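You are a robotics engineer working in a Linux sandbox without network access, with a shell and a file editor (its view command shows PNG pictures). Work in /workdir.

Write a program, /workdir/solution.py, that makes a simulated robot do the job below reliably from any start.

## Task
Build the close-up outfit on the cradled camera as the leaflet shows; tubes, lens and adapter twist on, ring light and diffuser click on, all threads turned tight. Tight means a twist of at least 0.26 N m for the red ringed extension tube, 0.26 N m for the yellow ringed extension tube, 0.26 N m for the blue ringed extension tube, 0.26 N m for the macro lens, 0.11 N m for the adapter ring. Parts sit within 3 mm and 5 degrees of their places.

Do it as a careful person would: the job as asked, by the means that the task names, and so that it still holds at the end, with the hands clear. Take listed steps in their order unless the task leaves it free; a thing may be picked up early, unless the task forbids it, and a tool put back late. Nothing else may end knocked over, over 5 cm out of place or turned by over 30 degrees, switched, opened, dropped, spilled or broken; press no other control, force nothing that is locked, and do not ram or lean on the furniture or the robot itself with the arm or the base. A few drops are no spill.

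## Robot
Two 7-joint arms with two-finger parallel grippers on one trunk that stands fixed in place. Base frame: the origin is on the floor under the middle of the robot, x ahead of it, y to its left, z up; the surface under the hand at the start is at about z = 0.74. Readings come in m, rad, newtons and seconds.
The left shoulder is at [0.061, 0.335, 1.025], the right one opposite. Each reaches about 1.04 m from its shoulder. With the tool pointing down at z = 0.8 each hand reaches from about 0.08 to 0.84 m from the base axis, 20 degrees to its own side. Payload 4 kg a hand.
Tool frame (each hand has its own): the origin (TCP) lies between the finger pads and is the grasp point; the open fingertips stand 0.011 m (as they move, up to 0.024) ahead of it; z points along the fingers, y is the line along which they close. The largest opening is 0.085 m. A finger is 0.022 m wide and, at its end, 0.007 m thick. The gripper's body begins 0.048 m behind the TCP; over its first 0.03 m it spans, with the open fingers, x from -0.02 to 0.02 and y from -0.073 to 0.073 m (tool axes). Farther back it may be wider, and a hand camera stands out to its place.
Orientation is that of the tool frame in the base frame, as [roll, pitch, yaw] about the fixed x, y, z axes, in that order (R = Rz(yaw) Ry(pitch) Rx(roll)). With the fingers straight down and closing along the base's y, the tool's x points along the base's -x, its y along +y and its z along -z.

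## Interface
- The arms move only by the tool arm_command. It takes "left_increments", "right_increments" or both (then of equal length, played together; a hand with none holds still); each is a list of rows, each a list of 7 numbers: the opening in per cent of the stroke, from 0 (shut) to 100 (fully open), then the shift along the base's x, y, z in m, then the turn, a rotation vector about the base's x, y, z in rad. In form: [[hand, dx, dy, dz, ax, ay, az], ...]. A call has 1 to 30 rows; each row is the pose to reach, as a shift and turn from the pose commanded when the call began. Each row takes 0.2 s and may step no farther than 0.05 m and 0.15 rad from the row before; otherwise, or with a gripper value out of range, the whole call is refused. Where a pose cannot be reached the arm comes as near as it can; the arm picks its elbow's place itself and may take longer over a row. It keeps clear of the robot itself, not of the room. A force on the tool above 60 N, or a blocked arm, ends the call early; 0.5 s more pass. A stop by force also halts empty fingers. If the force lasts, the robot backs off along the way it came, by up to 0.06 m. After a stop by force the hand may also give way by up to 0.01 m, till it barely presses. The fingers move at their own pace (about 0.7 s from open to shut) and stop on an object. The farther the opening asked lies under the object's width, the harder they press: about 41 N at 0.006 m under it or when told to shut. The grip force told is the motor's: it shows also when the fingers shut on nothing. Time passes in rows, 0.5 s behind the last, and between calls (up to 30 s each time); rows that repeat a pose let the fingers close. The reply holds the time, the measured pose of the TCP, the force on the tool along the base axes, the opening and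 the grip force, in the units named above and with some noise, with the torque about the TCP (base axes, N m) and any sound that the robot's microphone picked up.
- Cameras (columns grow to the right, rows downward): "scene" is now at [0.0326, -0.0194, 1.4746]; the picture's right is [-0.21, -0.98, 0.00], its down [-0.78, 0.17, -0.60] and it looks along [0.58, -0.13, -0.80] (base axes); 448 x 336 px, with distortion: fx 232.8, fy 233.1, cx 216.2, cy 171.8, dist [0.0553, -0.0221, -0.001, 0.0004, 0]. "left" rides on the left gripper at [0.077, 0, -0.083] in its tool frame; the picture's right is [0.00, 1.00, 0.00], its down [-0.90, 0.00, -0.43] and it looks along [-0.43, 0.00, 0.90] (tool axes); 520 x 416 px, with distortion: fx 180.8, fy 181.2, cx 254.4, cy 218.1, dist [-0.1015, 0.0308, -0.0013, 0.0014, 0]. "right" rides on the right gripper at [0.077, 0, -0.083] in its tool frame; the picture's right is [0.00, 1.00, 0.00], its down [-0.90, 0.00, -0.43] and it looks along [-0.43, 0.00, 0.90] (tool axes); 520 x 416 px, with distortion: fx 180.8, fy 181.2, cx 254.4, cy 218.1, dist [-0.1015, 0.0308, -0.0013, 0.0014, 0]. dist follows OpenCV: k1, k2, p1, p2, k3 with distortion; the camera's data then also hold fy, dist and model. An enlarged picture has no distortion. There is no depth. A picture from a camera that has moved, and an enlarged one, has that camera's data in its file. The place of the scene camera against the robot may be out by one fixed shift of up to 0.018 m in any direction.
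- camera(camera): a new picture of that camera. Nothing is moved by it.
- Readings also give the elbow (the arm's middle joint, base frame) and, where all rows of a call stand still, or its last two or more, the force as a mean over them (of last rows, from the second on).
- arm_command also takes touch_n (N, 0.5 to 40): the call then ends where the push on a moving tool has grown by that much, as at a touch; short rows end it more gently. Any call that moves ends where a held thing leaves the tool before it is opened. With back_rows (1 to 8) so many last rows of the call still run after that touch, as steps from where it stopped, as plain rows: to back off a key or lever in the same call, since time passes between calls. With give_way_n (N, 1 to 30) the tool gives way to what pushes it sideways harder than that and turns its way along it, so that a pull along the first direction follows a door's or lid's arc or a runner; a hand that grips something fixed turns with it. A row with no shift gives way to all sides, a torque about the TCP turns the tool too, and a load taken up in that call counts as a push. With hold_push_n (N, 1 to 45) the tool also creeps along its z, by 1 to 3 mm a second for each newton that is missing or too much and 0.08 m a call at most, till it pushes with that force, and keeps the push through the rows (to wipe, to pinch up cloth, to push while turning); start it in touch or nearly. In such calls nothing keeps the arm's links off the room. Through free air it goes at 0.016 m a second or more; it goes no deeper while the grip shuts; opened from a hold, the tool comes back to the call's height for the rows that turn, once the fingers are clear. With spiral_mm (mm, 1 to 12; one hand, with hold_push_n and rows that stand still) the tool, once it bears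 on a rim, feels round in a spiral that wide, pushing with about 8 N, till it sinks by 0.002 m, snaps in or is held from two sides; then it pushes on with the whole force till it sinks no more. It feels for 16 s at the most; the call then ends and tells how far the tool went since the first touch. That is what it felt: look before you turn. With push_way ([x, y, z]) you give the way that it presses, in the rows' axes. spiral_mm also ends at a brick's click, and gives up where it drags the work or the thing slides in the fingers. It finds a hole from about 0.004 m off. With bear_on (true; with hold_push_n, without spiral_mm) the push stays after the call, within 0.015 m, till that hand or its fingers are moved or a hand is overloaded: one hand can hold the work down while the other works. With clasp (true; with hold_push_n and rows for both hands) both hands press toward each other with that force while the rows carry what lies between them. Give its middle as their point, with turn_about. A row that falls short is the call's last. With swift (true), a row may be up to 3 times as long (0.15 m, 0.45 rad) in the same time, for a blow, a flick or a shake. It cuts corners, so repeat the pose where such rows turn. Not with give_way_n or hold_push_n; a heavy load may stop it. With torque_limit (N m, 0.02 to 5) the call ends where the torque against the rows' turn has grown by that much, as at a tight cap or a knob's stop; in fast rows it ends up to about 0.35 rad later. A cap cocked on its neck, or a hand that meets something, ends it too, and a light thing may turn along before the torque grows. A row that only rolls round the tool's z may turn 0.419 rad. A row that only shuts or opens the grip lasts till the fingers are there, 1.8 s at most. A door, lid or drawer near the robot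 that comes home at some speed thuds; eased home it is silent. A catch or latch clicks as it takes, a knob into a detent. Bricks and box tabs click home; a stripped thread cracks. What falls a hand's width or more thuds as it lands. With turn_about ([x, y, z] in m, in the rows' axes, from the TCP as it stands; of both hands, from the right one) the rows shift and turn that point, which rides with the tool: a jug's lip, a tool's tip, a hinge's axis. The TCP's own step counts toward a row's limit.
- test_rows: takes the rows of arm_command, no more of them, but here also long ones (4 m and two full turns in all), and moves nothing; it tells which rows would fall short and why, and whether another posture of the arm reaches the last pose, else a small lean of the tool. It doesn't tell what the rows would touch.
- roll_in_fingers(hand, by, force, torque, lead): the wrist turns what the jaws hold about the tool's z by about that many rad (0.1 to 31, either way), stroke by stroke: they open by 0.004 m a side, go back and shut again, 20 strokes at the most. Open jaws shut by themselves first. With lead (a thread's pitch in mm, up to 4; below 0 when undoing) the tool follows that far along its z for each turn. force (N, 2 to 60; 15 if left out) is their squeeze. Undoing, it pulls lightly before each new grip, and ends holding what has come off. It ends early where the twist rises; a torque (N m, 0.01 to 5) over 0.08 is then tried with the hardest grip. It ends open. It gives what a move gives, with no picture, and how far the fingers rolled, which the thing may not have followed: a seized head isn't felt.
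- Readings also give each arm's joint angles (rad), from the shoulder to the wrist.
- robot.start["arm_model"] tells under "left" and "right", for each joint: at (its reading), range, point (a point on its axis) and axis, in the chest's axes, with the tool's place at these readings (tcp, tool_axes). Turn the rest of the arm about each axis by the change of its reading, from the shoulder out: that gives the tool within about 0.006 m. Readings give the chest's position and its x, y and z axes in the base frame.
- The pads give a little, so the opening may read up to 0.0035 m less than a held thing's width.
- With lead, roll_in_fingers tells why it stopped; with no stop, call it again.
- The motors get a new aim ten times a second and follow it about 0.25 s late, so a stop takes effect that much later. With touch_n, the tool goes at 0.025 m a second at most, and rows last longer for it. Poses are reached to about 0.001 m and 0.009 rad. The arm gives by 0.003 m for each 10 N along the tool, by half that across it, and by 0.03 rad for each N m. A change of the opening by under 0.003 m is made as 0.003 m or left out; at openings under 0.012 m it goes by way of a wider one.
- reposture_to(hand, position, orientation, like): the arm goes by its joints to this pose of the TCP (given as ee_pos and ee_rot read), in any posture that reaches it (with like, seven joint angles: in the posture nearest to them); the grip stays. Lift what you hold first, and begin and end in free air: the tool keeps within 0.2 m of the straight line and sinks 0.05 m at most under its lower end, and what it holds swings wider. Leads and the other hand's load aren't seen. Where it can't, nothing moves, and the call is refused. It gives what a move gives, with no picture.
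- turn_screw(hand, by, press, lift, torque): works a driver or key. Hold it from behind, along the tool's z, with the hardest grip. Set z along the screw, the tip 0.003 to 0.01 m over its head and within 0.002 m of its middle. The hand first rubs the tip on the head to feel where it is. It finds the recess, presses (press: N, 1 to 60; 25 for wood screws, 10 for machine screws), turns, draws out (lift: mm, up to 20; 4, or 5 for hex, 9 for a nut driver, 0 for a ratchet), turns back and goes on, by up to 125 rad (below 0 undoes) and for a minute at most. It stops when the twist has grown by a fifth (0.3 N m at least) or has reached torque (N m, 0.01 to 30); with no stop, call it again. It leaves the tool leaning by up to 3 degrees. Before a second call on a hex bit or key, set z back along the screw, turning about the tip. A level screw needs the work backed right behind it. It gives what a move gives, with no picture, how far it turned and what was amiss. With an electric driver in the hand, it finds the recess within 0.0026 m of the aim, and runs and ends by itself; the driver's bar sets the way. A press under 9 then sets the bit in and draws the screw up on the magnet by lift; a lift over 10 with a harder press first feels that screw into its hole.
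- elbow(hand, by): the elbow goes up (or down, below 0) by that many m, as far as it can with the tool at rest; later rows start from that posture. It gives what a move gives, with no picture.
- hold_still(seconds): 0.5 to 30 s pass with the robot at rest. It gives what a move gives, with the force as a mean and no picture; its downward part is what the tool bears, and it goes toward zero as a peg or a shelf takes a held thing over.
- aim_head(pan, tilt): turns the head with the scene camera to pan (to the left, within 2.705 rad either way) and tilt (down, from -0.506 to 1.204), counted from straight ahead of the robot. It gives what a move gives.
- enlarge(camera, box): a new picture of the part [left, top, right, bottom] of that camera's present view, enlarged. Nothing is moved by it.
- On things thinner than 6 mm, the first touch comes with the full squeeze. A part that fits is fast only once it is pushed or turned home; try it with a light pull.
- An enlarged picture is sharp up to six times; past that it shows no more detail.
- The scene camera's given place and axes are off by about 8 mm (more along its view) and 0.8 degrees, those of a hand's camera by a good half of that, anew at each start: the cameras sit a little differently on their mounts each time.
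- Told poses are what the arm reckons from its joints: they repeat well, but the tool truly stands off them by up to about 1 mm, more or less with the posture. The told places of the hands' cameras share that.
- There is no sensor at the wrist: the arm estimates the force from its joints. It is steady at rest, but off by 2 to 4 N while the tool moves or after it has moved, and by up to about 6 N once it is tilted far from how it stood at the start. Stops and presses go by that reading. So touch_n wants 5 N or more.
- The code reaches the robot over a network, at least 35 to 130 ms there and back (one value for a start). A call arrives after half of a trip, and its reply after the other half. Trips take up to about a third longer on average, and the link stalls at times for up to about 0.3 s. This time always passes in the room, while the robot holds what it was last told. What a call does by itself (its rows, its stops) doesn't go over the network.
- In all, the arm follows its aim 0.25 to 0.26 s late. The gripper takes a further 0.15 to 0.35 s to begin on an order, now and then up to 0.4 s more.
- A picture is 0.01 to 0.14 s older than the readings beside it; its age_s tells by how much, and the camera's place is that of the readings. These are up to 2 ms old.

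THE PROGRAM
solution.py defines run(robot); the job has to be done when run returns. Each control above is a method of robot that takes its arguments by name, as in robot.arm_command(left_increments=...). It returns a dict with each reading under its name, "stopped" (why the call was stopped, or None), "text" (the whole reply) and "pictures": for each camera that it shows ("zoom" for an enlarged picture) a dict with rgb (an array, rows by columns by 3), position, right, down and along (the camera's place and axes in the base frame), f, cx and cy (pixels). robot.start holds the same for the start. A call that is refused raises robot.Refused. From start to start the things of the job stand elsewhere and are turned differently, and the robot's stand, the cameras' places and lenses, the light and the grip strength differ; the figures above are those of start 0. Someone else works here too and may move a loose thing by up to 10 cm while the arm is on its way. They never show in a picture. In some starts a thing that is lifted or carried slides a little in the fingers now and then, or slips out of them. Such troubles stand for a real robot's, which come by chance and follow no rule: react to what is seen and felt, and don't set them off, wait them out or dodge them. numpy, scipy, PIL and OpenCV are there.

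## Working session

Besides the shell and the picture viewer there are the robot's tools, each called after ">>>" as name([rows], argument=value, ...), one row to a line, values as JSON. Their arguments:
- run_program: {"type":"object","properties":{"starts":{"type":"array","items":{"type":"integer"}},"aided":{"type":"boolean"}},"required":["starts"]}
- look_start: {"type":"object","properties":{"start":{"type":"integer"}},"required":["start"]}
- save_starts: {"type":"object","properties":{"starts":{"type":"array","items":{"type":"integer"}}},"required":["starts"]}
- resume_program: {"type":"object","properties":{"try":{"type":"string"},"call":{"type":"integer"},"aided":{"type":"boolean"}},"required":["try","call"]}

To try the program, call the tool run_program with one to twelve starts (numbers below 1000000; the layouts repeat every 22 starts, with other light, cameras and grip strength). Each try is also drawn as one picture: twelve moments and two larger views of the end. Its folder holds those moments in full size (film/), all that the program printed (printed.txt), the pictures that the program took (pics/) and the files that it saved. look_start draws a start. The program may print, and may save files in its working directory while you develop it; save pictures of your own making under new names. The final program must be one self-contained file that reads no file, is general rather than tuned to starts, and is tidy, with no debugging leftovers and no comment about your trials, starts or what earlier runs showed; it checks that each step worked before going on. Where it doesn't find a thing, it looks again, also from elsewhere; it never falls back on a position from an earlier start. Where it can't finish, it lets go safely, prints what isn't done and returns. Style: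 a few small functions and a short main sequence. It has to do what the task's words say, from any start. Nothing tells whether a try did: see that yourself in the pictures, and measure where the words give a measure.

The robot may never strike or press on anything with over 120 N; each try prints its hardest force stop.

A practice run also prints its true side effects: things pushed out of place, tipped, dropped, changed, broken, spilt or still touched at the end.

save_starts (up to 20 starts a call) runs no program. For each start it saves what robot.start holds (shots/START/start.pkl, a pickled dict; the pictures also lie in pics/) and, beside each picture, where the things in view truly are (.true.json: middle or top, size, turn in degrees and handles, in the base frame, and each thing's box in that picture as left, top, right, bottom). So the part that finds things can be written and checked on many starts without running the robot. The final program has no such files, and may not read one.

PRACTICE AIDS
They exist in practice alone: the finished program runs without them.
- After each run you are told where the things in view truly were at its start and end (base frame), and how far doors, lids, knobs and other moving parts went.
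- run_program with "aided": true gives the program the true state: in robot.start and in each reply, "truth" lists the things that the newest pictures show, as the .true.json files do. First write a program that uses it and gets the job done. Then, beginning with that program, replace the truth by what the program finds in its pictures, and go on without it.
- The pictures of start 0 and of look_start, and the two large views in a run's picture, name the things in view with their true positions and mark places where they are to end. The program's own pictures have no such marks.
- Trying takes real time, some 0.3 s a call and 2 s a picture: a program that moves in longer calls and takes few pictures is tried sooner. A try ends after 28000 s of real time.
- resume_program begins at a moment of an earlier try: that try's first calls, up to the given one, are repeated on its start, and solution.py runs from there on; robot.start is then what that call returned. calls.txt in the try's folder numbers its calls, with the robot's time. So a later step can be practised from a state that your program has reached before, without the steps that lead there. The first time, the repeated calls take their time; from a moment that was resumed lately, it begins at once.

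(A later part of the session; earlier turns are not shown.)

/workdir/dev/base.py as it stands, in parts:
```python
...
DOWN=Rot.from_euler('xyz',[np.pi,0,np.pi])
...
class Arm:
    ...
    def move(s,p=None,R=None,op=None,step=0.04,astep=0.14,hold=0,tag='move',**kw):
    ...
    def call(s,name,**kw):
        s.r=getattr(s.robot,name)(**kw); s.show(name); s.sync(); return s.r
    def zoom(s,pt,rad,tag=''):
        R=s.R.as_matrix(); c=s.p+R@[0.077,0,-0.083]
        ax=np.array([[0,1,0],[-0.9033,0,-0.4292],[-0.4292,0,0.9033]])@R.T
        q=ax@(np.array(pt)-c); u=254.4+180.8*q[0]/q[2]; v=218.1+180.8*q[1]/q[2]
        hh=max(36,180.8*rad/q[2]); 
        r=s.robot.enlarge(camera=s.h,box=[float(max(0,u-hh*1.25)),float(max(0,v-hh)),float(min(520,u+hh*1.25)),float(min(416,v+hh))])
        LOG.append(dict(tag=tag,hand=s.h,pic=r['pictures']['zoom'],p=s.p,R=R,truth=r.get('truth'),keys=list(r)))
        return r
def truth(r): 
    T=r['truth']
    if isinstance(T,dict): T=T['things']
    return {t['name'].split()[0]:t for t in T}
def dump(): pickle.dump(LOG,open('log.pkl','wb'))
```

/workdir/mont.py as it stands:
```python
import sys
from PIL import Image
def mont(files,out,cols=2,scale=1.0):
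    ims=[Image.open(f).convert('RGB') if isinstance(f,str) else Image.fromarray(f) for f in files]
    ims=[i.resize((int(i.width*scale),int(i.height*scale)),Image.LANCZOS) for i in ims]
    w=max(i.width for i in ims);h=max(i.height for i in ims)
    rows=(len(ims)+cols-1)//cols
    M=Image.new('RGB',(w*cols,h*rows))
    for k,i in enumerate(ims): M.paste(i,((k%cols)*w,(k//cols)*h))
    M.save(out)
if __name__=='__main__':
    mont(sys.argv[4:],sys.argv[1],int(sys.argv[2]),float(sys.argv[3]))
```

>>> run_program(starts=[1], aided=true)

```text
start 1: the program ran to its end; ended at 74 s after 70 calls; force stops 0; side effects: none; picture: runs/006_start1/film.png
truly, at the start (base frame, m): red ringed extension tube middle [0.487, 0.086, 0.768], turned -69.0 degrees; yellow ringed extension tube middle [0.629, 0.095, 0.76], turned 28.0 degrees; blue ringed extension tube middle [0.705, 0.008, 0.757], turned -153.0 degrees; macro lens middle [0.503, -0.165, 0.778], turned 86.0 degrees; adapter ring middle [0.645, -0.09, 0.758], turned -90.0 degrees; ring light middle [0.641, -0.25, 0.756], turned -23.0 degrees; diffuser ring middle [0.727, -0.13, 0.756], turned -90.0 degrees; cradled camera body middle [0.547, -0.065, 0.774], turned -90.0 degrees; close-up work board middle [0.615, -0.065, 0.755], turned -90.0 degrees; white plug middle [0.5, -0.53, 0.745], turned -90.0 degrees; blue plug middle [0.499, 0.41, 0.746], turned -90.0 degrees; red plug middle [0.499, 0.45, 0.746], turned -90.0 degrees; green plug middle [0.497, -0.564, 0.746], turned -90.0 degrees; white lead middle [0.67, -0.53, 0.743]
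truly, at the end (base frame, m): red ringed extension tube middle [0.487, 0.086, 0.768], turned -69.0 degrees; yellow ringed extension tube middle [0.629, 0.095, 0.76], turned 28.0 degrees; blue ringed extension tube middle [0.705, 0.008, 0.757], turned -153.0 degrees; macro lens middle [0.6, -0.172, 0.778], turned 97.0 degrees; adapter ring middle [0.645, -0.09, 0.758], turned -90.0 degrees; ring light middle [0.641, -0.25, 0.756], turned -23.0 degrees; diffuser ring middle [0.727, -0.13, 0.756], turned -90.0 degrees; cradled camera body middle [0.547, -0.065, 0.774], turned -90.0 degrees; close-up work board middle [0.615, -0.065, 0.755], turned -90.0 degrees; white plug middle [0.5, -0.53, 0.745], turned -90.0 degrees; red plug middle [0.499, 0.45, 0.746], turned -90.0 degrees; green plug middle [0.497, -0.564, 0.746], turned -90.0 degrees; blue plug middle [0.499, 0.41, 0.746], turned -90.0 degrees
ff=0.3 j7=2.115 stop=None ['right hand out of reach, approached as far as the arm can: row 2 (row 2: joint 4 at its end (1 is at the shoulder); short by 0.034 m and 0.052 rad)']
[move] t=52.4 p=[ 0.727  -0.1308  0.8558] err_mm=[ 0.  -0.8 -0.2] rot=[-0.0016 -0.      0.0016] F=[0.0, 1.1, -0.7] M=[-0.06, -0.15, 0.04] w=0.0851 ff=0.1 j7=2.745 stop=None []
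[move] t=54.0 p=[ 0.7334 -0.1304  0.8544] err_mm=[-18.3404  -0.4      1.5088] rot=[-0.0016  0.063   0.0016] F=[-0.5, 1.1, 0.0] M=[-0.18, -0.18, 0.06] w=0.0851 ff=0.1 j7=2.843 stop=None ['right hand out of reach, approached as far as the arm can: row 1 (row 1: joint 4 at its end (1 is at the shoulder); short by 0.006 m and 0.052 rad)']
[move] t=56.4 p=[ 0.6636 -0.1299  0.8707] err_mm=[-1.0747  0.1     0.6143] rot=[ 0.0031 -0.494  -0.0007] F=[-0.3, 0.6, 0.9] M=[0.02, -0.03, 0.09] w=0.0851 ff=0.1 j7=2.108 stop=None []
[move] t=57.8 p=[ 0.6449 -0.0896  0.8588] err_mm=[-0.1  0.4  0.8] rot=[ 0.0036  0.003  -0.0036] F=[-0.2, 0.0, 0.4] M=[-0.01, -0.19, 0.21] w=0.0851 ff=0.2 j7=2.517 stop=None []
[move] t=61.0 p=[ 0.6673 -0.0906  0.8546] err_mm=[-2.4404 -0.6    -0.2912] rot=[ 0.0023  0.244  -0.0058] F=[-1.5, -0.5, 0.1] M=[0.03, -0.34, 0.03] w=0.0851 ff=0.1 j7=2.73 stop=None []
[move] t=63.8 p=[ 0.5823 -0.0907  0.8725] err_mm=[-0.3747 -0.7     0.4143] rot=[-0.0003 -0.495  -0.0034] F=[0.3, 1.2, 0.5] M=[0.0, 0.17, 0.04] w=0.0851 ff=0.0 j7=1.517 stop=None []
[move] t=65.6 p=[ 0.64   -0.2497  0.8563] err_mm=[-1.   0.3  0.3] rot=[ 0.0086  0.004  -0.0004] F=[0.8, 0.4, 0.9] M=[0.04, 0.01, 0.11] w=0.0851 ff=0.1 j7=2.445 stop=None []
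[move] t=66.8 p=[ 0.6649 -0.2497  0.8531] err_mm=[-0.8404  0.3     0.2088] rot=[ 0.0006  0.253  -0.0016] F=[-1.1, 0.5, 1.0] M=[-0.16, -0.37, 0.07] w=0.0851 ff=0.0 j7=2.716 stop=None []
[move] t=69.1 p=[ 0.5779 -0.25    0.8704] err_mm=[-0.7747  0.      0.3143] rot=[-0.0014 -0.499   0.0002] F=[1.7, 1.5, 0.8] M=[-0.06, 0.18, -0.02] w=0.0851 ff=0.0 j7=1.655 stop=None []
[move] t=70.6 p=[ 0.5021 -0.1647  0.879 ] err_mm=[-0.9  0.3  1. ] rot=[ 0.0016 -0.     -0.0016] F=[-1.3, 1.3, 1.1] M=[-0.17, -0.26, 0.17] w=0.0851 ff=0.0 j7=2.077 stop=None []
[move] t=71.8 p=[ 0.5266 -0.1646  0.8747] err_mm=[-1.1404  0.4    -0.1912] rot=[ 0.0038  0.248  -0.002 ] F=[-0.6, 0.0, -0.1] M=[-0.23, -0.2, 0.12] w=0.0851 ff=0.1 j7=2.283 stop=None []
[move] t=73.9 p=[ 0.4396 -0.165   0.8923] err_mm=[-1.0747  0.      0.2143] rot=[-0.001  -0.497  -0.0017] F=[1.9, 0.8, 0.7] M=[0.12, 0.27, 0.1] w=0.0851 ff=0.1 j7=1.269 stop=None []
```

```bash
cd /workdir; ls runs/006_start1; python3 - <<'E'
import pickle
from mont import mont
L=pickle.load(open('runs/006_start1/log.pkl','rb'))
print(len(L),L[0]['keys'],{k:v for k,v in L[0]['pic'].items() if k!='rgb'})
mont([l['pic']['rgb'] for l in L[:13]],'pics/a.png',4,0.75)
mont([l['pic']['rgb'] for l in L[13:25]],'pics/b.png',3,0.9)
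mont([l['pic']['rgb'] for l in L[25:]],'pics/c.png',3,0.9)
E
```

```text
calls.txt
film
film.png
log.pkl
pics
printed.txt
solution.py
34 ['stopped', 'text', '4.06 times; it has an f, cx and cy of its own', 'truth', 'pictures'] {'position': array([ 0.4747, -0.0698,  0.9582]), 'right': array([1.4e-03, 1.0e+00, 9.0e-04]), 'down': array([ 0.9026, -0.0017,  0.4303]), 'along': array([ 4.303e-01,  3.000e-04, -9.026e-01]), 'f': 734.3, 'cx': 259.9, 'cy': 209.7, 'age_s': 0.044}
```

View /workdir/pics/a.png

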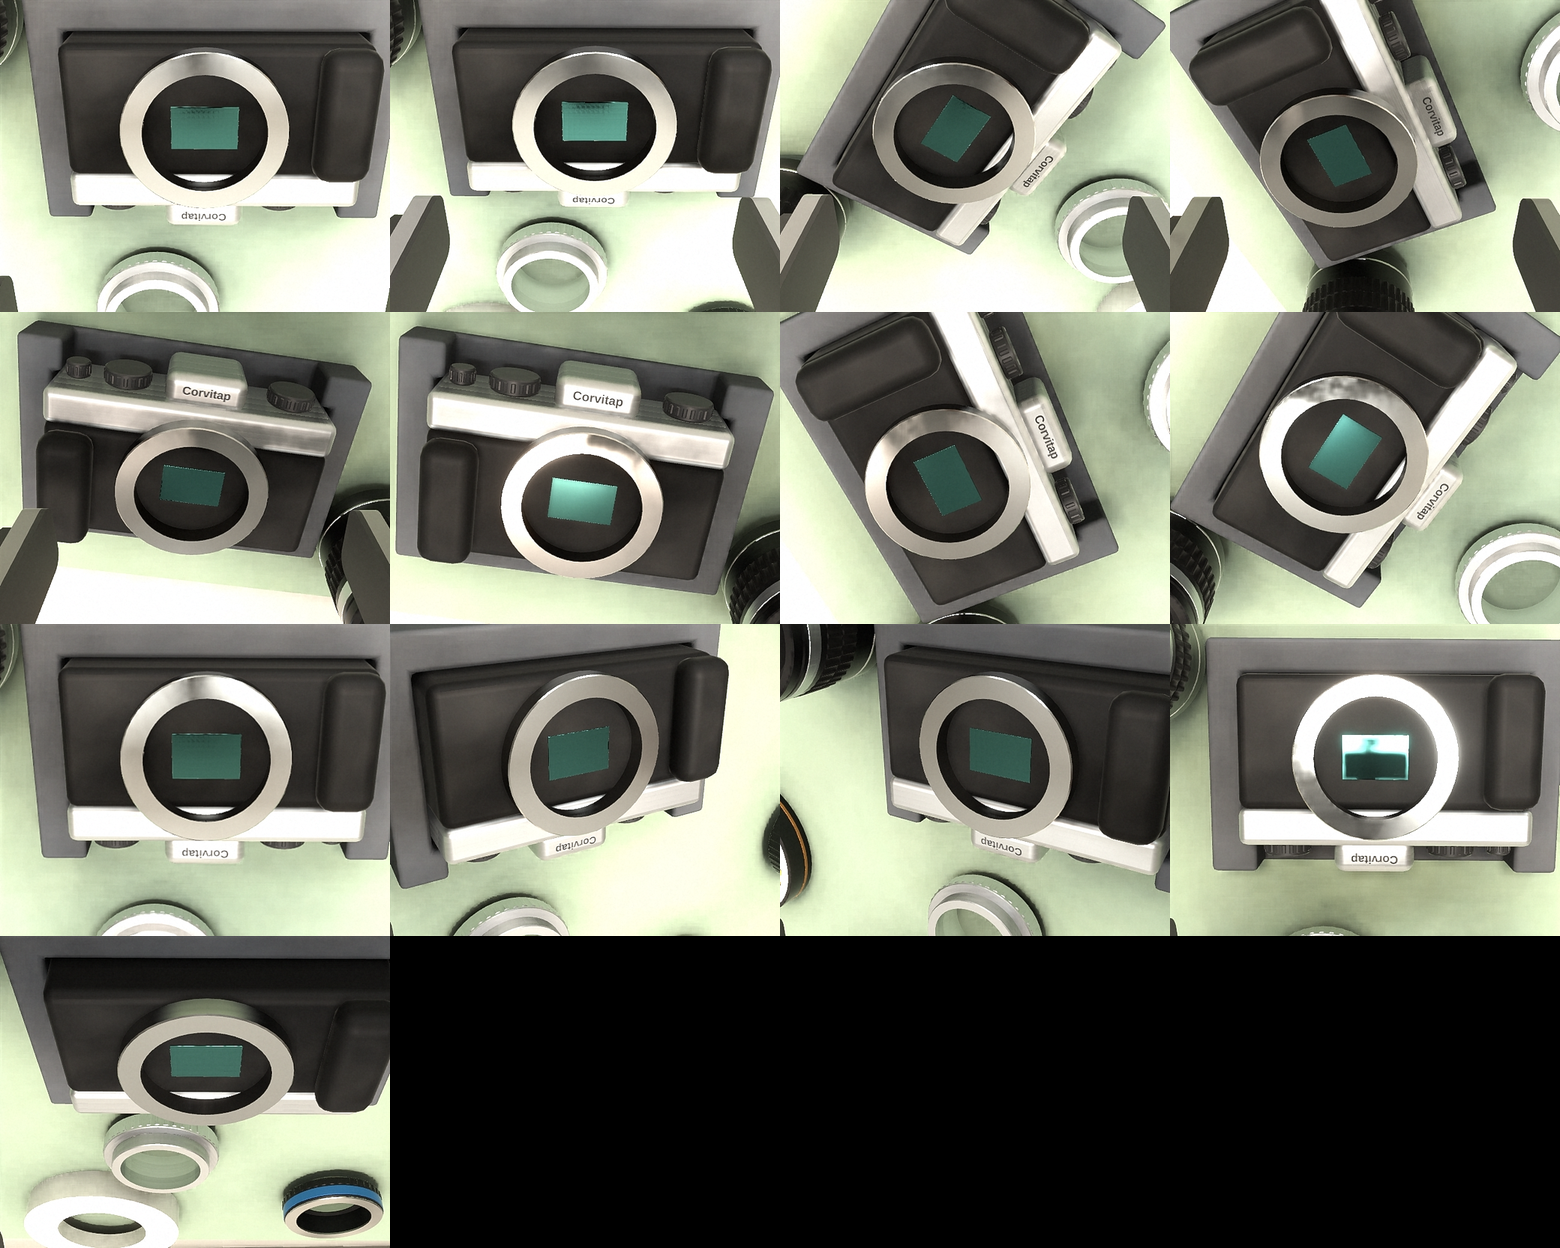

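View /workdir/pics/b.png

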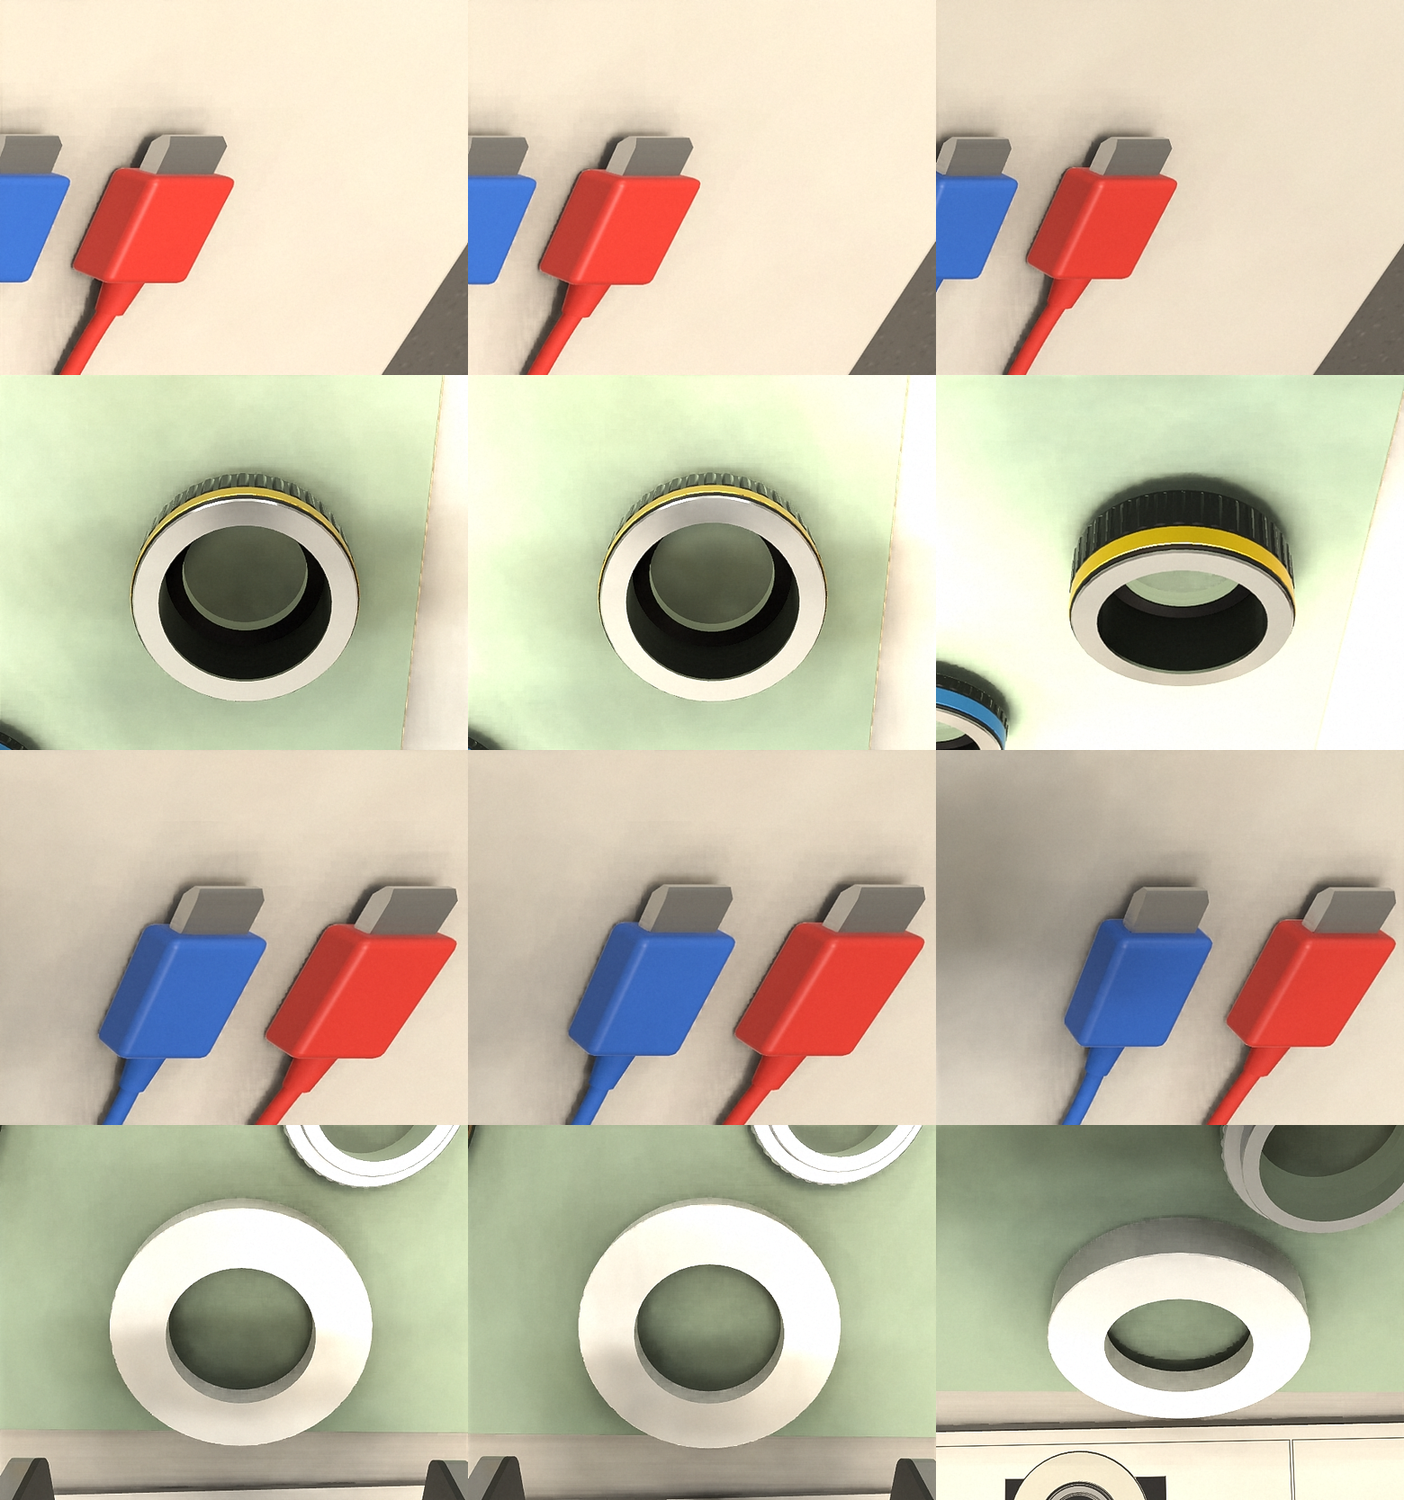

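View /workdir/pics/c.png

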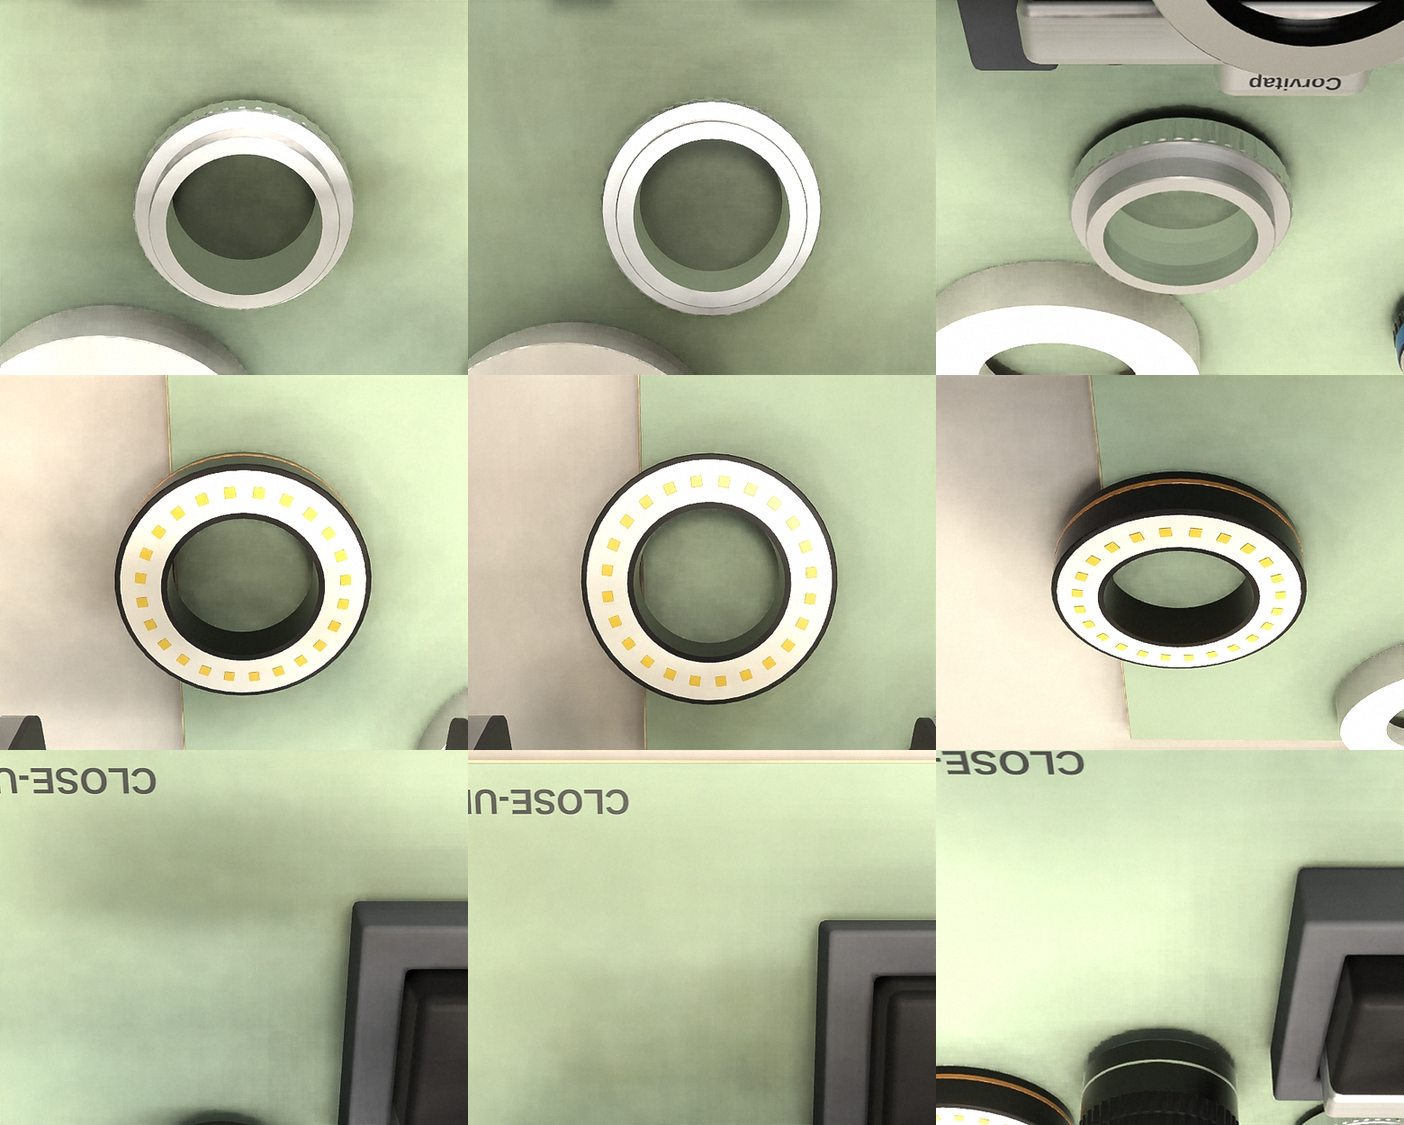

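```bash
cd /workdir; cat > dev/vis0.py <<'E'
import numpy as np, cv2, pickle
from scipy.spatial.transform import Rotation as Rot
from scipy.optimize import least_squares
np.set_printoptions(precision=4,suppress=True,linewidth=160)
def cam(pic,cal):
    A=np.array([pic['right'],pic['down'],pic['along']]).T
    A=Rot.from_matrix(A).as_matrix()
    return np.array(pic['position'])+A@cal[:3], A@Rot.from_rotvec(cal[3:6]).as_matrix()
def proj(pic,cal,P):
    c,A=cam(pic,cal); q=(P-c)@A
    return q[...,:2]/q[...,2:]*pic['f']+[pic['cx'],pic['cy']]
def circ(c,n,r,z,N=120):
    n=np.array(n)/np.linalg.norm(n); u=np.cross([0,1,0],n);u/=np.linalg.norm(u);v=np.cross(n,u)
    a=np.arange(N)*2*np.pi/N
    return c+n*z+r*(np.cos(a)[:,None]*u+np.sin(a)[:,None]*v)
def edges(pic,cal,c,n,r,z,rng,pol):
    g=cv2.GaussianBlur(pic['rgb'].astype(np.float32).mean(2),(0,0),0.8)
    p=proj(pic,cal,circ(c,n,r,z)); t=np.roll(p,-1,0)-np.roll(p,1,0); t/=np.linalg.norm(t,axis=1)[:,None]
    nn=np.c_[t[:,1],-t[:,0]]; nn*=np.sign(((p-p.mean(0))*nn).sum(1))[:,None]
    s=np.arange(-rng,rng+.01,0.5)
    Q=(p[:,None]+s[None,:,None]*nn[:,None]).astype(np.float32)
    pr=cv2.remap(g,Q[...,0],Q[...,1],cv2.INTER_LINEAR,borderMode=cv2.BORDER_REPLICATE)
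    d=np.gradient(pr,axis=1); d=d*pol if pol else abs(d)
    k=d[:,1:-1].argmax(1)+1; i=np.arange(len(p))
    a,b,cc=d[i,k-1],d[i,k],d[i,k+1]
    off=s[k]+0.5*np.clip(0.5*(a-cc)/np.minimum(a-2*b+cc,-1e-6),-1,1)
    return p+off[:,None]*nn,nn,b>3
def draw(pic,cal,c,n,circles):
    im=pic['rgb'].copy()
    for r,z in circles:
        for p in proj(pic,cal,circ(c,n,r,z,60)): cv2.circle(im,(int(round(p[0])),int(round(p[1]))),1,(255,0,255),-1)
    return im
E
cat > dev/c1.py <<'E'
from vis0 import *
import sys; sys.path.insert(0,'..')
from mont import mont
L=pickle.load(open('../runs/006_start1/log.pkl','rb'))[:13]
n=[0,0,1]
# initial centre per picture by brute force
x=np.r_[np.zeros(6),0.547,-0.07,0.796,0.019,0.0265]
obs=[]
for l in L:
    pic=l['pic']; g=cv2.GaussianBlur(pic['rgb'].astype(np.float32).mean(2),(0,0),1.5)
    best=None
    for dx in np.arange(-.015,.015,.001):
        for dy in np.arange(-.015,.015,.001):
            c=x[6:9]+[dx,dy,0]
            def val(r):
                p=proj(pic,x[:6],circ(c,n,r,0,40)).astype(np.float32); return cv2.remap(g,p[None,:,0],p[None,:,1],1).mean()
            sc=2*val(.0228)+val(.021)+val(.025)-2*val(.0175)-2*val(.029)
            if best is None or sc>best[0]: best=(sc,c)
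    obs.append([edges(pic,x[:6],best[1],n,r,0,12,pol) for r,pol in((x[9],1),(x[10],-1))])
def res(x):
    out=[]
    for l,o in zip(L,obs):
        c,A=cam(l['pic'],x[:6])
        for (e,nn,ok),r in zip(o,x[9:11]):
            d=np.c_[(e[ok]-[l['pic']['cx'],l['pic']['cy']])/l['pic']['f'],np.ones(ok.sum())]@A.T
            P=c+d*((x[8]-c[2])/d[:,2:]); out.append((np.linalg.norm(P[:,:2]-x[6:8],axis=1)-r)*1000)
    return out
for it,rng in enumerate([6,4,3,3]):
    x=least_squares(lambda x:np.concatenate(res(x)),x,loss='cauchy',f_scale=0.3,x_scale=0.001).x
    print(x*1000,np.median(abs(np.concatenate(res(x)))))
    obs=[[edges(l['pic'],x[:6],x[6:9],n,r,0,rng,pol) for r,pol in((x[9],1),(x[10],-1))] for l in L]
print([round(float(np.median(abs(r))),2) for r in res(x)])
np.save('cal1.npy',x)
E
cd dev; time python3 c1.py
```

```text
[ -1.5747  -5.673   -8.8975  -0.4315  -0.7057 -14.8552 540.1017 -68.3727 791.2711  21.4591  28.8218] 0.1568457757848401
[ -1.6873  -5.6652  -8.8613  -0.3804  -0.1615 -16.2703 540.0976 -68.3932 791.2468  21.4605  28.822 ] 0.1500578111321496
[ -1.7741  -5.6628  -8.8414  -0.3987   0.2805 -17.106  540.0936 -68.4048 791.2445  21.4595  28.8122] 0.14990199472397941
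[ -1.701   -5.6689  -8.8619  -0.4524  -0.0822 -16.3038 540.0903 -68.3931 791.2559  21.4599  28.807 ] 0.14695938479479184
[0.07, 0.24, 0.03, 0.26, 0.14, 0.12, 0.08, 0.18, 0.05, 0.2, 0.11, 0.15, 0.22, 0.35, 0.29, 0.13, 0.05, 0.2, 0.23, 0.18, 0.23, 0.39, 0.51, 0.53, 0.1, 0.23]
real	0m9.509s
user	0m10.267s
sys	0m0.120s
```

```bash
cd /workdir/dev; cat > c2.py <<'E'
from vis0 import *
import sys; sys.path.insert(0,'..')
from mont import mont
LL=pickle.load(open('../runs/006_start1/log.pkl','rb'))
x=np.load('cal1.npy'); cal=x[:6]
n=[0,0,1]
# rectified views of top plane with radial profile
def rect(pic,cal,c,half=0.055,res=0.0002):
    s=np.arange(-half,half,res); X,Y=np.meshgrid(s,s)
    P=np.stack([c[0]-Y,c[1]-X,0*X+c[2]],-1); p=proj(pic,cal,P).astype(np.float32)
    im=cv2.remap(pic['rgb'],p[...,0],p[...,1],1)
    m=len(s)//2
    for r in (0.02,0.025,0.03,0.04,0.045): 
        for a in np.arange(0,6.28,0.1): cv2.circle(im,(int(m+r/res*np.cos(a)),int(m+r/res*np.sin(a))),1,(255,0,255),-1)
    return im
ims=[]
for i,c in [(16,[0.629,0.095,0.773]),(18,[0.629,0.095,0.773]),(22,[.727,-.13,.765]),(24,[.727,-.13,.765]),(25,[.645,-.09,.768]),(27,[.645,-.09,.768]),(28,[.641,-.25,.765]),(30,[.641,-.25,.765])]:
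    ims.append(rect(LL[i]['pic'],cal,c))
mont(ims,'../pics/a.png',4,0.7)
E
python3 c2.py
```

```text
(no output)
```

View /workdir/pics/a.png

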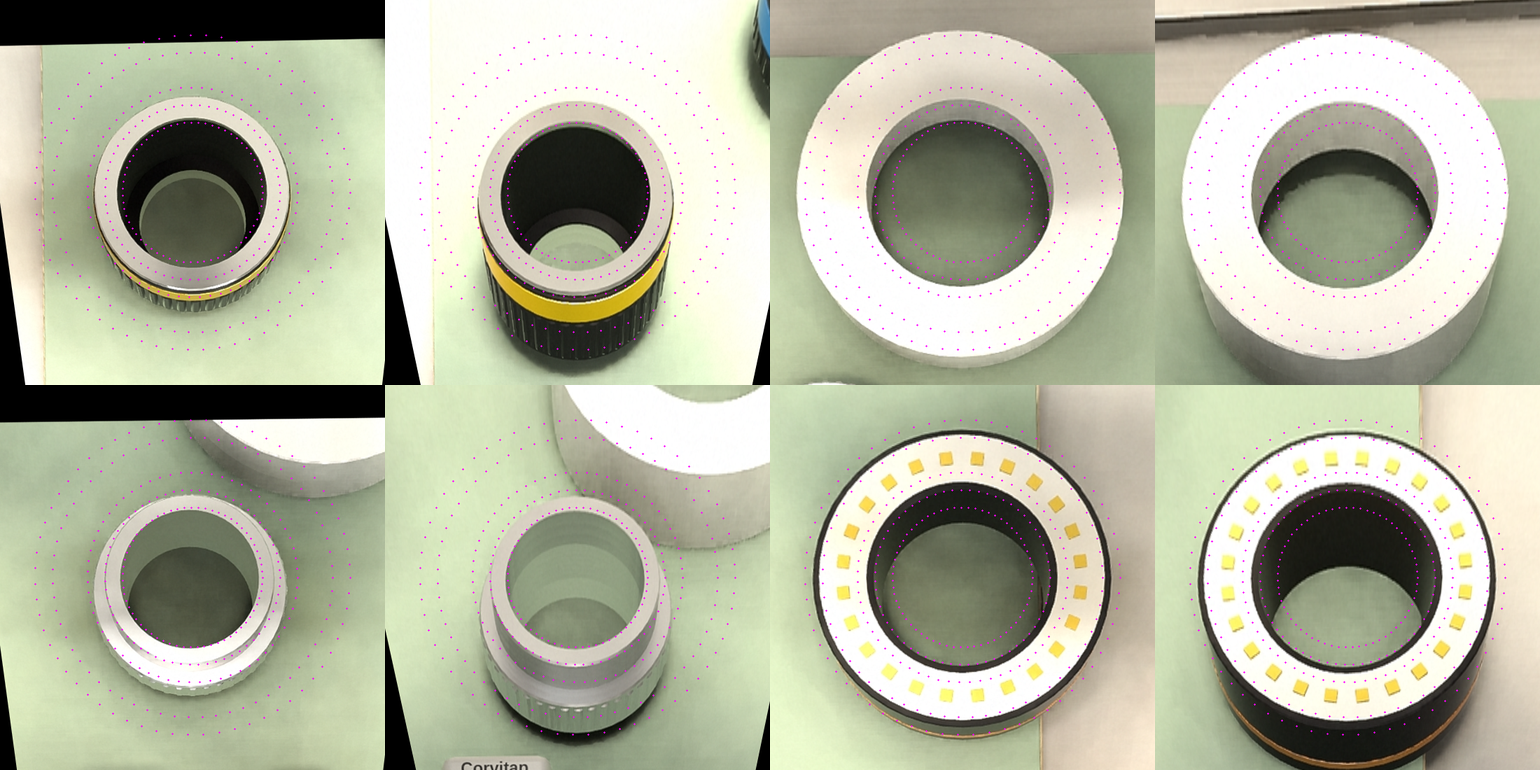

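```bash
cd /workdir; python3 - <<'E'
s=open('dev/base.py').read()
s=s.replace("return {t['name'].split()[0]:t for t in T}","return {t['name'].split()[0]:t for t in T if 'plug' not in t['name'] and 'lead' not in t['name']}")
s+='''
def tell(robot,A,names):
    r=robot.camera(camera=A.h); T=truth(r)
    for n in names:
        if n in T: print('   truth',{k:v for k,v in T[n].items() if k!='box'})
    return T
def tip(w): return 0.011+np.sqrt(0.0571**2-(0.0376-(0.085-w)/2)**2)-0.043
'''
open('dev/base.py','w').write(s)
E
cat > dev/e2.py <<'E'
def run(robot):
    T=truth(robot.start)
    A=Arm(robot,'right'); L=Arm(robot,'left')
    L.move([0.25,0.6,1.05],DOWN)
    m=np.array([0.540,-0.0685,0.7915])
    c=np.array(T['red']['centre']); top=T['red']['foot_top_z'][1]
    A.move([c[0],c[1],top+0.08],DOWN)
    T=tell(robot,A,['red']); c=np.array(T['red']['centre'])
    A.zoom(c,0.05,'red')
    z=top-0.020+tip(0.056)
    A.move([c[0],c[1],z],DOWN,step=0.025)
    A.zoom([c[0],c[1],top],0.04,'red')
    A.move(op=0,hold=3)
    A.zoom([c[0],c[1],top],0.04,'red')
    A.move([c[0],c[1],z+0.08],DOWN)
    A.zoom([c[0],c[1],top+0.08],0.04,'red')
    robot.enlarge(camera='scene',box=[170,130,260,200])
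    tell(robot,A,['red'])
    A.move([m[0],m[1],z+0.08],DOWN)
    A.zoom([m[0],m[1],top+0.08],0.06,'red')
    zz=z-0.748+m[2]
    A.move([m[0],m[1],zz+0.004],DOWN,step=0.02,hold=2)
    A.move([m[0],m[1],zz-0.012],DOWN,step=0.002,touch_n=8)
    print('sunk',A.p[2]-zz)
    tell(robot,A,['red'])
    A.zoom([m[0],m[1],m[2]+0.03],0.05,'red')
    A.move(hold=4,hold_push_n=8)
    print('sunk',A.p[2]-zz)
    tell(robot,A,['red'])
    for k in range(3):
        A.call('roll_in_fingers',hand='right',by=3.0,force=20,torque=0.35,lead=1.0)
        print(A.r['text'].split('\n')[-3:], {k:v for k,v in A.r.items() if not k.startswith(('left','right','text','truth'))})
        tell(robot,A,['red'])
    dump()
E
cat dev/base.py dev/e2.py > solution.py
```

```text
(no output)
```

>>> run_program(starts=[1], aided=true)

```text
start 1: the program ran to its end; ended at 59 s after 26 calls; force stops 0; side effects: none; picture: runs/007_start1/film.png
truly, at the start (base frame, m): red ringed extension tube middle [0.487, 0.086, 0.768], turned -69.0 degrees; yellow ringed extension tube middle [0.629, 0.095, 0.76], turned 28.0 degrees; blue ringed extension tube middle [0.705, 0.008, 0.757], turned -153.0 degrees; macro lens middle [0.503, -0.165, 0.778], turned 86.0 degrees; adapter ring middle [0.645, -0.09, 0.758], turned -90.0 degrees; ring light middle [0.641, -0.25, 0.756], turned -23.0 degrees; diffuser ring middle [0.727, -0.13, 0.756], turned -90.0 degrees; cradled camera body middle [0.547, -0.065, 0.774], turned -90.0 degrees; close-up work board middle [0.615, -0.065, 0.755], turned -90.0 degrees; white plug middle [0.5, -0.53, 0.745], turned -90.0 degrees; blue plug middle [0.499, 0.41, 0.746], turned -90.0 degrees; red plug middle [0.499, 0.45, 0.746], turned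 -90.0 degrees; green plug middle [0.497, -0.564, 0.746], turned -90.0 degrees; white lead middle [0.67, -0.53, 0.743]
truly, at the end (base frame, m): red ringed extension tube middle [0.54, -0.068, 0.807], turned -129.0 degrees; yellow ringed extension tube middle [0.629, 0.095, 0.76], turned 28.0 degrees; blue ringed extension tube middle [0.705, 0.008, 0.757], turned -153.0 degrees; macro lens middle [0.503, -0.165, 0.778], turned 86.0 degrees; adapter ring middle [0.645, -0.09, 0.758], turned -90.0 degrees; ring light middle [0.641, -0.25, 0.756], turned -23.0 degrees; diffuser ring middle [0.727, -0.13, 0.756], turned -90.0 degrees; cradled camera body middle [0.547, -0.064, 0.774], turned -89.0 degrees; close-up work board middle [0.615, -0.065, 0.755], turned -90.0 degrees; close-up leaflet middle [0.907, -0.07, 0.873], turned -88.0 degrees; red plug middle [0.499, 0.45, 0.746], turned -90.0 degrees; blue plug middle [0.499, 0.41, 0.746], turned -90.0 degrees
, -0.11, 0.08] w=0.0689 ff=0.1 j7=1.152 stop=the twist at the wrist rose to the torque asked for ['fingers rolled: 1.065', 'strokes: 3', 'stopped: the twist at the wrist rose to the torque asked for']
['fingers rolled: 1.065', 'strokes: 3', 'stopped: the twist at the wrist rose to the torque asked for'] {'stopped': 'the twist at the wrist rose to the torque asked for', 't': 34.4, 'chest position': [-0.0, 0.0, 1.0246], 'chest axes': [[1.0, 0.0, 0.0], [0.0, 1.0, 0.0], [0.0, 0.0, 1.0]], 'head pan, tilt': [0.014, 0.859], 'fingers rolled': 1.065, 'strokes': 3, 'pictures': {}}
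   truth {'name': 'red ringed extension tube', 'centre': [0.54, -0.069, 0.807], 'size': [0.057, 0.054, 0.041], 'yaw': -129.0, 'tilt': 0, 'foot_top_z': [0.787, 0.828]}
[roll_in_fingers] t=46.4 p=[ 0.5395 -0.0678  0.8282] err_mm=[0.  0.1 0.2] rot=[-0.0027 -0.0006 -1.3316] F=[-1.3, 0.7, 0.5] M=[-0.09, -0.31, 0.08] w=0.0711 ff=0.1 j7=1.047 stop=the twist at the wrist rose to the torque asked for ['fingers rolled: 0.035', 'strokes: 2', 'stopped: the twist at the wrist rose to the torque asked for']
['fingers rolled: 0.035', 'strokes: 2', 'stopped: the twist at the wrist rose to the torque asked for'] {'stopped': 'the twist at the wrist rose to the torque asked for', 't': 46.4, 'chest position': [-0.0, 0.0, 1.0246], 'chest axes': [[1.0, 0.0, 0.0], [0.0, 1.0, 0.0], [0.0, 0.0, 1.0]], 'head pan, tilt': [0.014, 0.859], 'fingers rolled': 0.035, 'strokes': 2, 'pictures': {}}
   truth {'name': 'red ringed extension tube', 'centre': [0.54, -0.069, 0.807], 'size': [0.057, 0.054, 0.041], 'yaw': -130.0, 'tilt': 0, 'foot_top_z': [0.787, 0.828]}
[roll_in_fingers] t=58.6 p=[ 0.5398 -0.0679  0.8292] err_mm=[ 0.3 -0.1  1. ] rot=[-0.0013  0.0012 -1.4886] F=[0.0, -0.3, 0.5] M=[-0.06, -0.14, 0.09] w=0.0711 ff=0.0 j7=0.918 stop=the twist at the wrist rose to the torque asked for ['fingers rolled: 0.035', 'strokes: 2', 'stopped: the twist at the wrist rose to the torque asked for']
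['fingers rolled: 0.035', 'strokes: 2', 'stopped: the twist at the wrist rose to the torque asked for'] {'stopped': 'the twist at the wrist rose to the torque asked for', 't': 58.6, 'chest position': [-0.0, 0.0, 1.0246], 'chest axes': [[1.0, 0.0, 0.0], [0.0, 1.0, 0.0], [0.0, 0.0, 1.0]], 'head pan, tilt': [0.014, 0.859], 'fingers rolled': 0.035, 'strokes': 2, 'pictures': {}}
   truth {'name': 'red ringed extension tube', 'centre': [0.54, -0.068, 0.807], 'size': [0.057, 0.054, 0.041], 'yaw': -129.0, 'tilt': 0, 'foot_top_z': [0.787, 0.828]}
```

```bash
cd /workdir; cat $(ls -d runs/* | tail -1)/printed.txt
```

```text
[move] t=5.2 p=[0.2495 0.6002 1.0495] err_mm=[-0.5  0.2 -0.5] rot=[-0.0016 -0.      0.0004] F=[-1.3, 0.5, 0.4] M=[-0.09, -0.27, 0.15] w=0.0851 ff=0.0 j7=3.033 stop=None []
[move] t=7.6 p=[0.4876 0.0856 0.8692] err_mm=[ 0.6 -0.4  0.2] rot=[-0.0036 -0.002  -0.0016] F=[-0.3, 0.7, 0.8] M=[-0.2, -0.25, -0.01] w=0.0851 ff=0.0 j7=1.995 stop=None []
   truth {'name': 'red ringed extension tube', 'centre': [0.487, 0.086, 0.768], 'size': [0.057, 0.054, 0.041], 'yaw': -69.0, 'tilt': 0, 'foot_top_z': [0.748, 0.789]}
[move] t=9.1 p=[0.4869 0.0865 0.7891] err_mm=[-0.1     0.5    -0.1188] rot=[ 0.0016 -0.002   0.0006] F=[-0.6, 0.3, 0.5] M=[-0.14, -0.17, 0.03] w=0.0851 ff=0.0 j7=1.951 stop=None []
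[move] t=11.6 p=[0.487  0.0862 0.7894] err_mm=[0.     0.2    0.1812] rot=[-0.0006 -0.002   0.0006] F=[-0.2, -0.3, 0.7] M=[-0.02, -0.22, 0.04] w=0.0549 ff=28.6 j7=1.951 stop=None []
[move] t=12.7 p=[0.4866 0.0851 0.8686] err_mm=[-0.4    -0.9    -0.6188] rot=[-0.0006 -0.      0.0006] F=[-0.6, 0.6, -1.8] M=[0.0, -0.15, 0.05] w=0.0549 ff=28.3 j7=1.998 stop=None []
   truth {'name': 'red ringed extension tube', 'centre': [0.487, 0.086, 0.849], 'size': [0.057, 0.054, 0.041], 'yaw': -70.0, 'tilt': 0, 'foot_top_z': [0.828, 0.869]}
[move] t=14.5 p=[ 0.5398 -0.0685  0.8696] err_mm=[-0.2     0.      0.3812] rot=[0.0016 0.     0.0016] F=[-1.0, 1.4, 0.9] M=[-0.15, -0.27, 0.09] w=0.0549 ff=28.7 j7=2.21 stop=None []
[move] t=16.0 p=[ 0.54   -0.0682  0.8368] err_mm=[0.     0.3    0.0812] rot=[-0.0006 -0.002   0.0006] F=[-0.8, 1.0, 0.6] M=[-0.13, -0.19, 0.19] w=0.0549 ff=28.6 j7=2.183 stop=None []
[move] t=18.4 p=[ 0.54   -0.0686  0.8284] err_mm=[ 0.     -0.1     7.6812] rot=[-0.0006 -0.002   0.0006] F=[-0.1, 1.0, 0.9] M=[-0.14, -0.12, 0.13] w=0.0549 ff=28.9 j7=2.178 stop=stopped in row 9 (right hand): the force on the tool changed by as much as was asked; the commanded pose now lies on the row's line, as far along as the tool got ["stopped in row 9 (right hand): the force on the tool changed by as much as was asked; the commanded pose now lies on the row's line, as far along as the tool got"]
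sunk -0.004318770571509978
   truth {'name': 'red ringed extension tube', 'centre': [0.54, -0.069, 0.808], 'size': [0.057, 0.054, 0.041], 'yaw': -70.0, 'tilt': 0, 'foot_top_z': [0.787, 0.828]}
[move] t=20.2 p=[ 0.54   -0.0686  0.8284] err_mm=[0. 0. 0.] rot=[-0.0006 -0.002   0.0016] F=[-1.8, -0.3, 7.8] M=[-0.15, -0.04, 0.13] w=0.0549 ff=28.4 j7=2.178 stop=None []
sunk -0.004318770571509978
   truth {'name': 'red ringed extension tube', 'centre': [0.54, -0.069, 0.808], 'size': [0.057, 0.054, 0.041], 'yaw': -70.0, 'tilt': 0, 'foot_top_z': [0.787, 0.828]}
[roll_in_fingers] t=34.4 p=[ 0.5395 -0.0679  0.828 ] err_mm=[-0.5  0.7 -0.4] rot=[-0.0015 -0.0029 -1.2046] F=[-0.3, 0.0, 0.5] M=[0.15, -0.11, 0.08] w=0.0689 ff=0.1 j7=1.152 stop=the twist at the wrist rose to the torque asked for ['fingers rolled: 1.065', 'strokes: 3', 'stopped: the twist at the wrist rose to the torque asked for']
['fingers rolled: 1.065', 'strokes: 3', 'stopped: the twist at the wrist rose to the torque asked for'] {'stopped': 'the twist at the wrist rose to the torque asked for', 't': 34.4, 'chest position': [-0.0, 0.0, 1.0246], 'chest axes': [[1.0, 0.0, 0.0], [0.0, 1.0, 0.0], [0.0, 0.0, 1.0]], 'head pan, tilt': [0.014, 0.859], 'fingers rolled': 1.065, 'strokes': 3, 'pictures': {}}
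   truth {'name': 'red ringed extension tube', 'centre': [0.54, -0.069, 0.807], 'size': [0.057, 0.054, 0.041], 'yaw': -129.0, 'tilt': 0, 'foot_top_z': [0.787, 0.828]}
[roll_in_fingers] t=46.4 p=[ 0.5395 -0.0678  0.8282] err_mm=[0.  0.1 0.2] rot=[-0.0027 -0.0006 -1.3316] F=[-1.3, 0.7, 0.5] M=[-0.09, -0.31, 0.08] w=0.0711 ff=0.1 j7=1.047 stop=the twist at the wrist rose to the torque asked for ['fingers rolled: 0.035', 'strokes: 2', 'stopped: the twist at the wrist rose to the torque asked for']
['fingers rolled: 0.035', 'strokes: 2', 'stopped: the twist at the wrist rose to the torque asked for'] {'stopped': 'the twist at the wrist rose to the torque asked for', 't': 46.4, 'chest position': [-0.0, 0.0, 1.0246], 'chest axes': [[1.0, 0.0, 0.0], [0.0, 1.0, 0.0], [0.0, 0.0, 1.0]], 'head pan, tilt': [0.014, 0.859], 'fingers rolled': 0.035, 'strokes': 2, 'pictures': {}}
   truth {'name': 'red ringed extension tube', 'centre': [0.54, -0.069, 0.807], 'size': [0.057, 0.054, 0.041], 'yaw': -130.0, 'tilt': 0, 'foot_top_z': [0.787, 0.828]}
[roll_in_fingers] t=58.6 p=[ 0.5398 -0.0679  0.8292] err_mm=[ 0.3 -0.1  1. ] rot=[-0.0013  0.0012 -1.4886] F=[0.0, -0.3, 0.5] M=[-0.06, -0.14, 0.09] w=0.0711 ff=0.0 j7=0.918 stop=the twist at the wrist rose to the torque asked for ['fingers rolled: 0.035', 'strokes: 2', 'stopped: the twist at the wrist rose to the torque asked for']
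['fingers rolled: 0.035', 'strokes: 2', 'stopped: the twist at the wrist rose to the torque asked for'] {'stopped': 'the twist at the wrist rose to the torque asked for', 't': 58.6, 'chest position': [-0.0, 0.0, 1.0246], 'chest axes': [[1.0, 0.0, 0.0], [0.0, 1.0, 0.0], [0.0, 0.0, 1.0]], 'head pan, tilt': [0.014, 0.859], 'fingers rolled': 0.035, 'strokes': 2, 'pictures': {}}
   truth {'name': 'red ringed extension tube', 'centre': [0.54, -0.068, 0.807], 'size': [0.057, 0.054, 0.041], 'yaw': -129.0, 'tilt': 0, 'foot_top_z': [0.787, 0.828]}
```

```bash
cd /workdir; cat runs/007_start1/calls.txt | sed -n 14,24p; cat > dev/e3.py <<'E'
def run(robot):
    A=Arm(robot,'right'); A.op=0
    R0=A.R
    a=0
    for da in [0.2,0.2,0.2,0.1,0.1]+[0.03]*18:
        a+=da
        A.move(R=Rot.from_rotvec([0,0,-a])*R0,hold=2,tag='%.2f'%a)
        if a>0.9: tell(robot,A,['red','cradled'])
    for da in [0.03]*14:
        a-=da
        A.move(R=Rot.from_rotvec([0,0,-a])*R0,hold=2,tag='%.2f'%a)
    tell(robot,A,['red','cradled'])
E
cat dev/base.py dev/e3.py > solution.py
```

```text
14 14.6 s enlarge
15 16.0 s arm_command
16 18.4 s arm_command
17 18.5 s camera
18 18.6 s enlarge
19 20.2 s arm_command
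20 20.3 s camera
21 34.4 s roll_in_fingers
22 34.5 s camera
23 46.4 s roll_in_fingers
24 46.5 s camera
```

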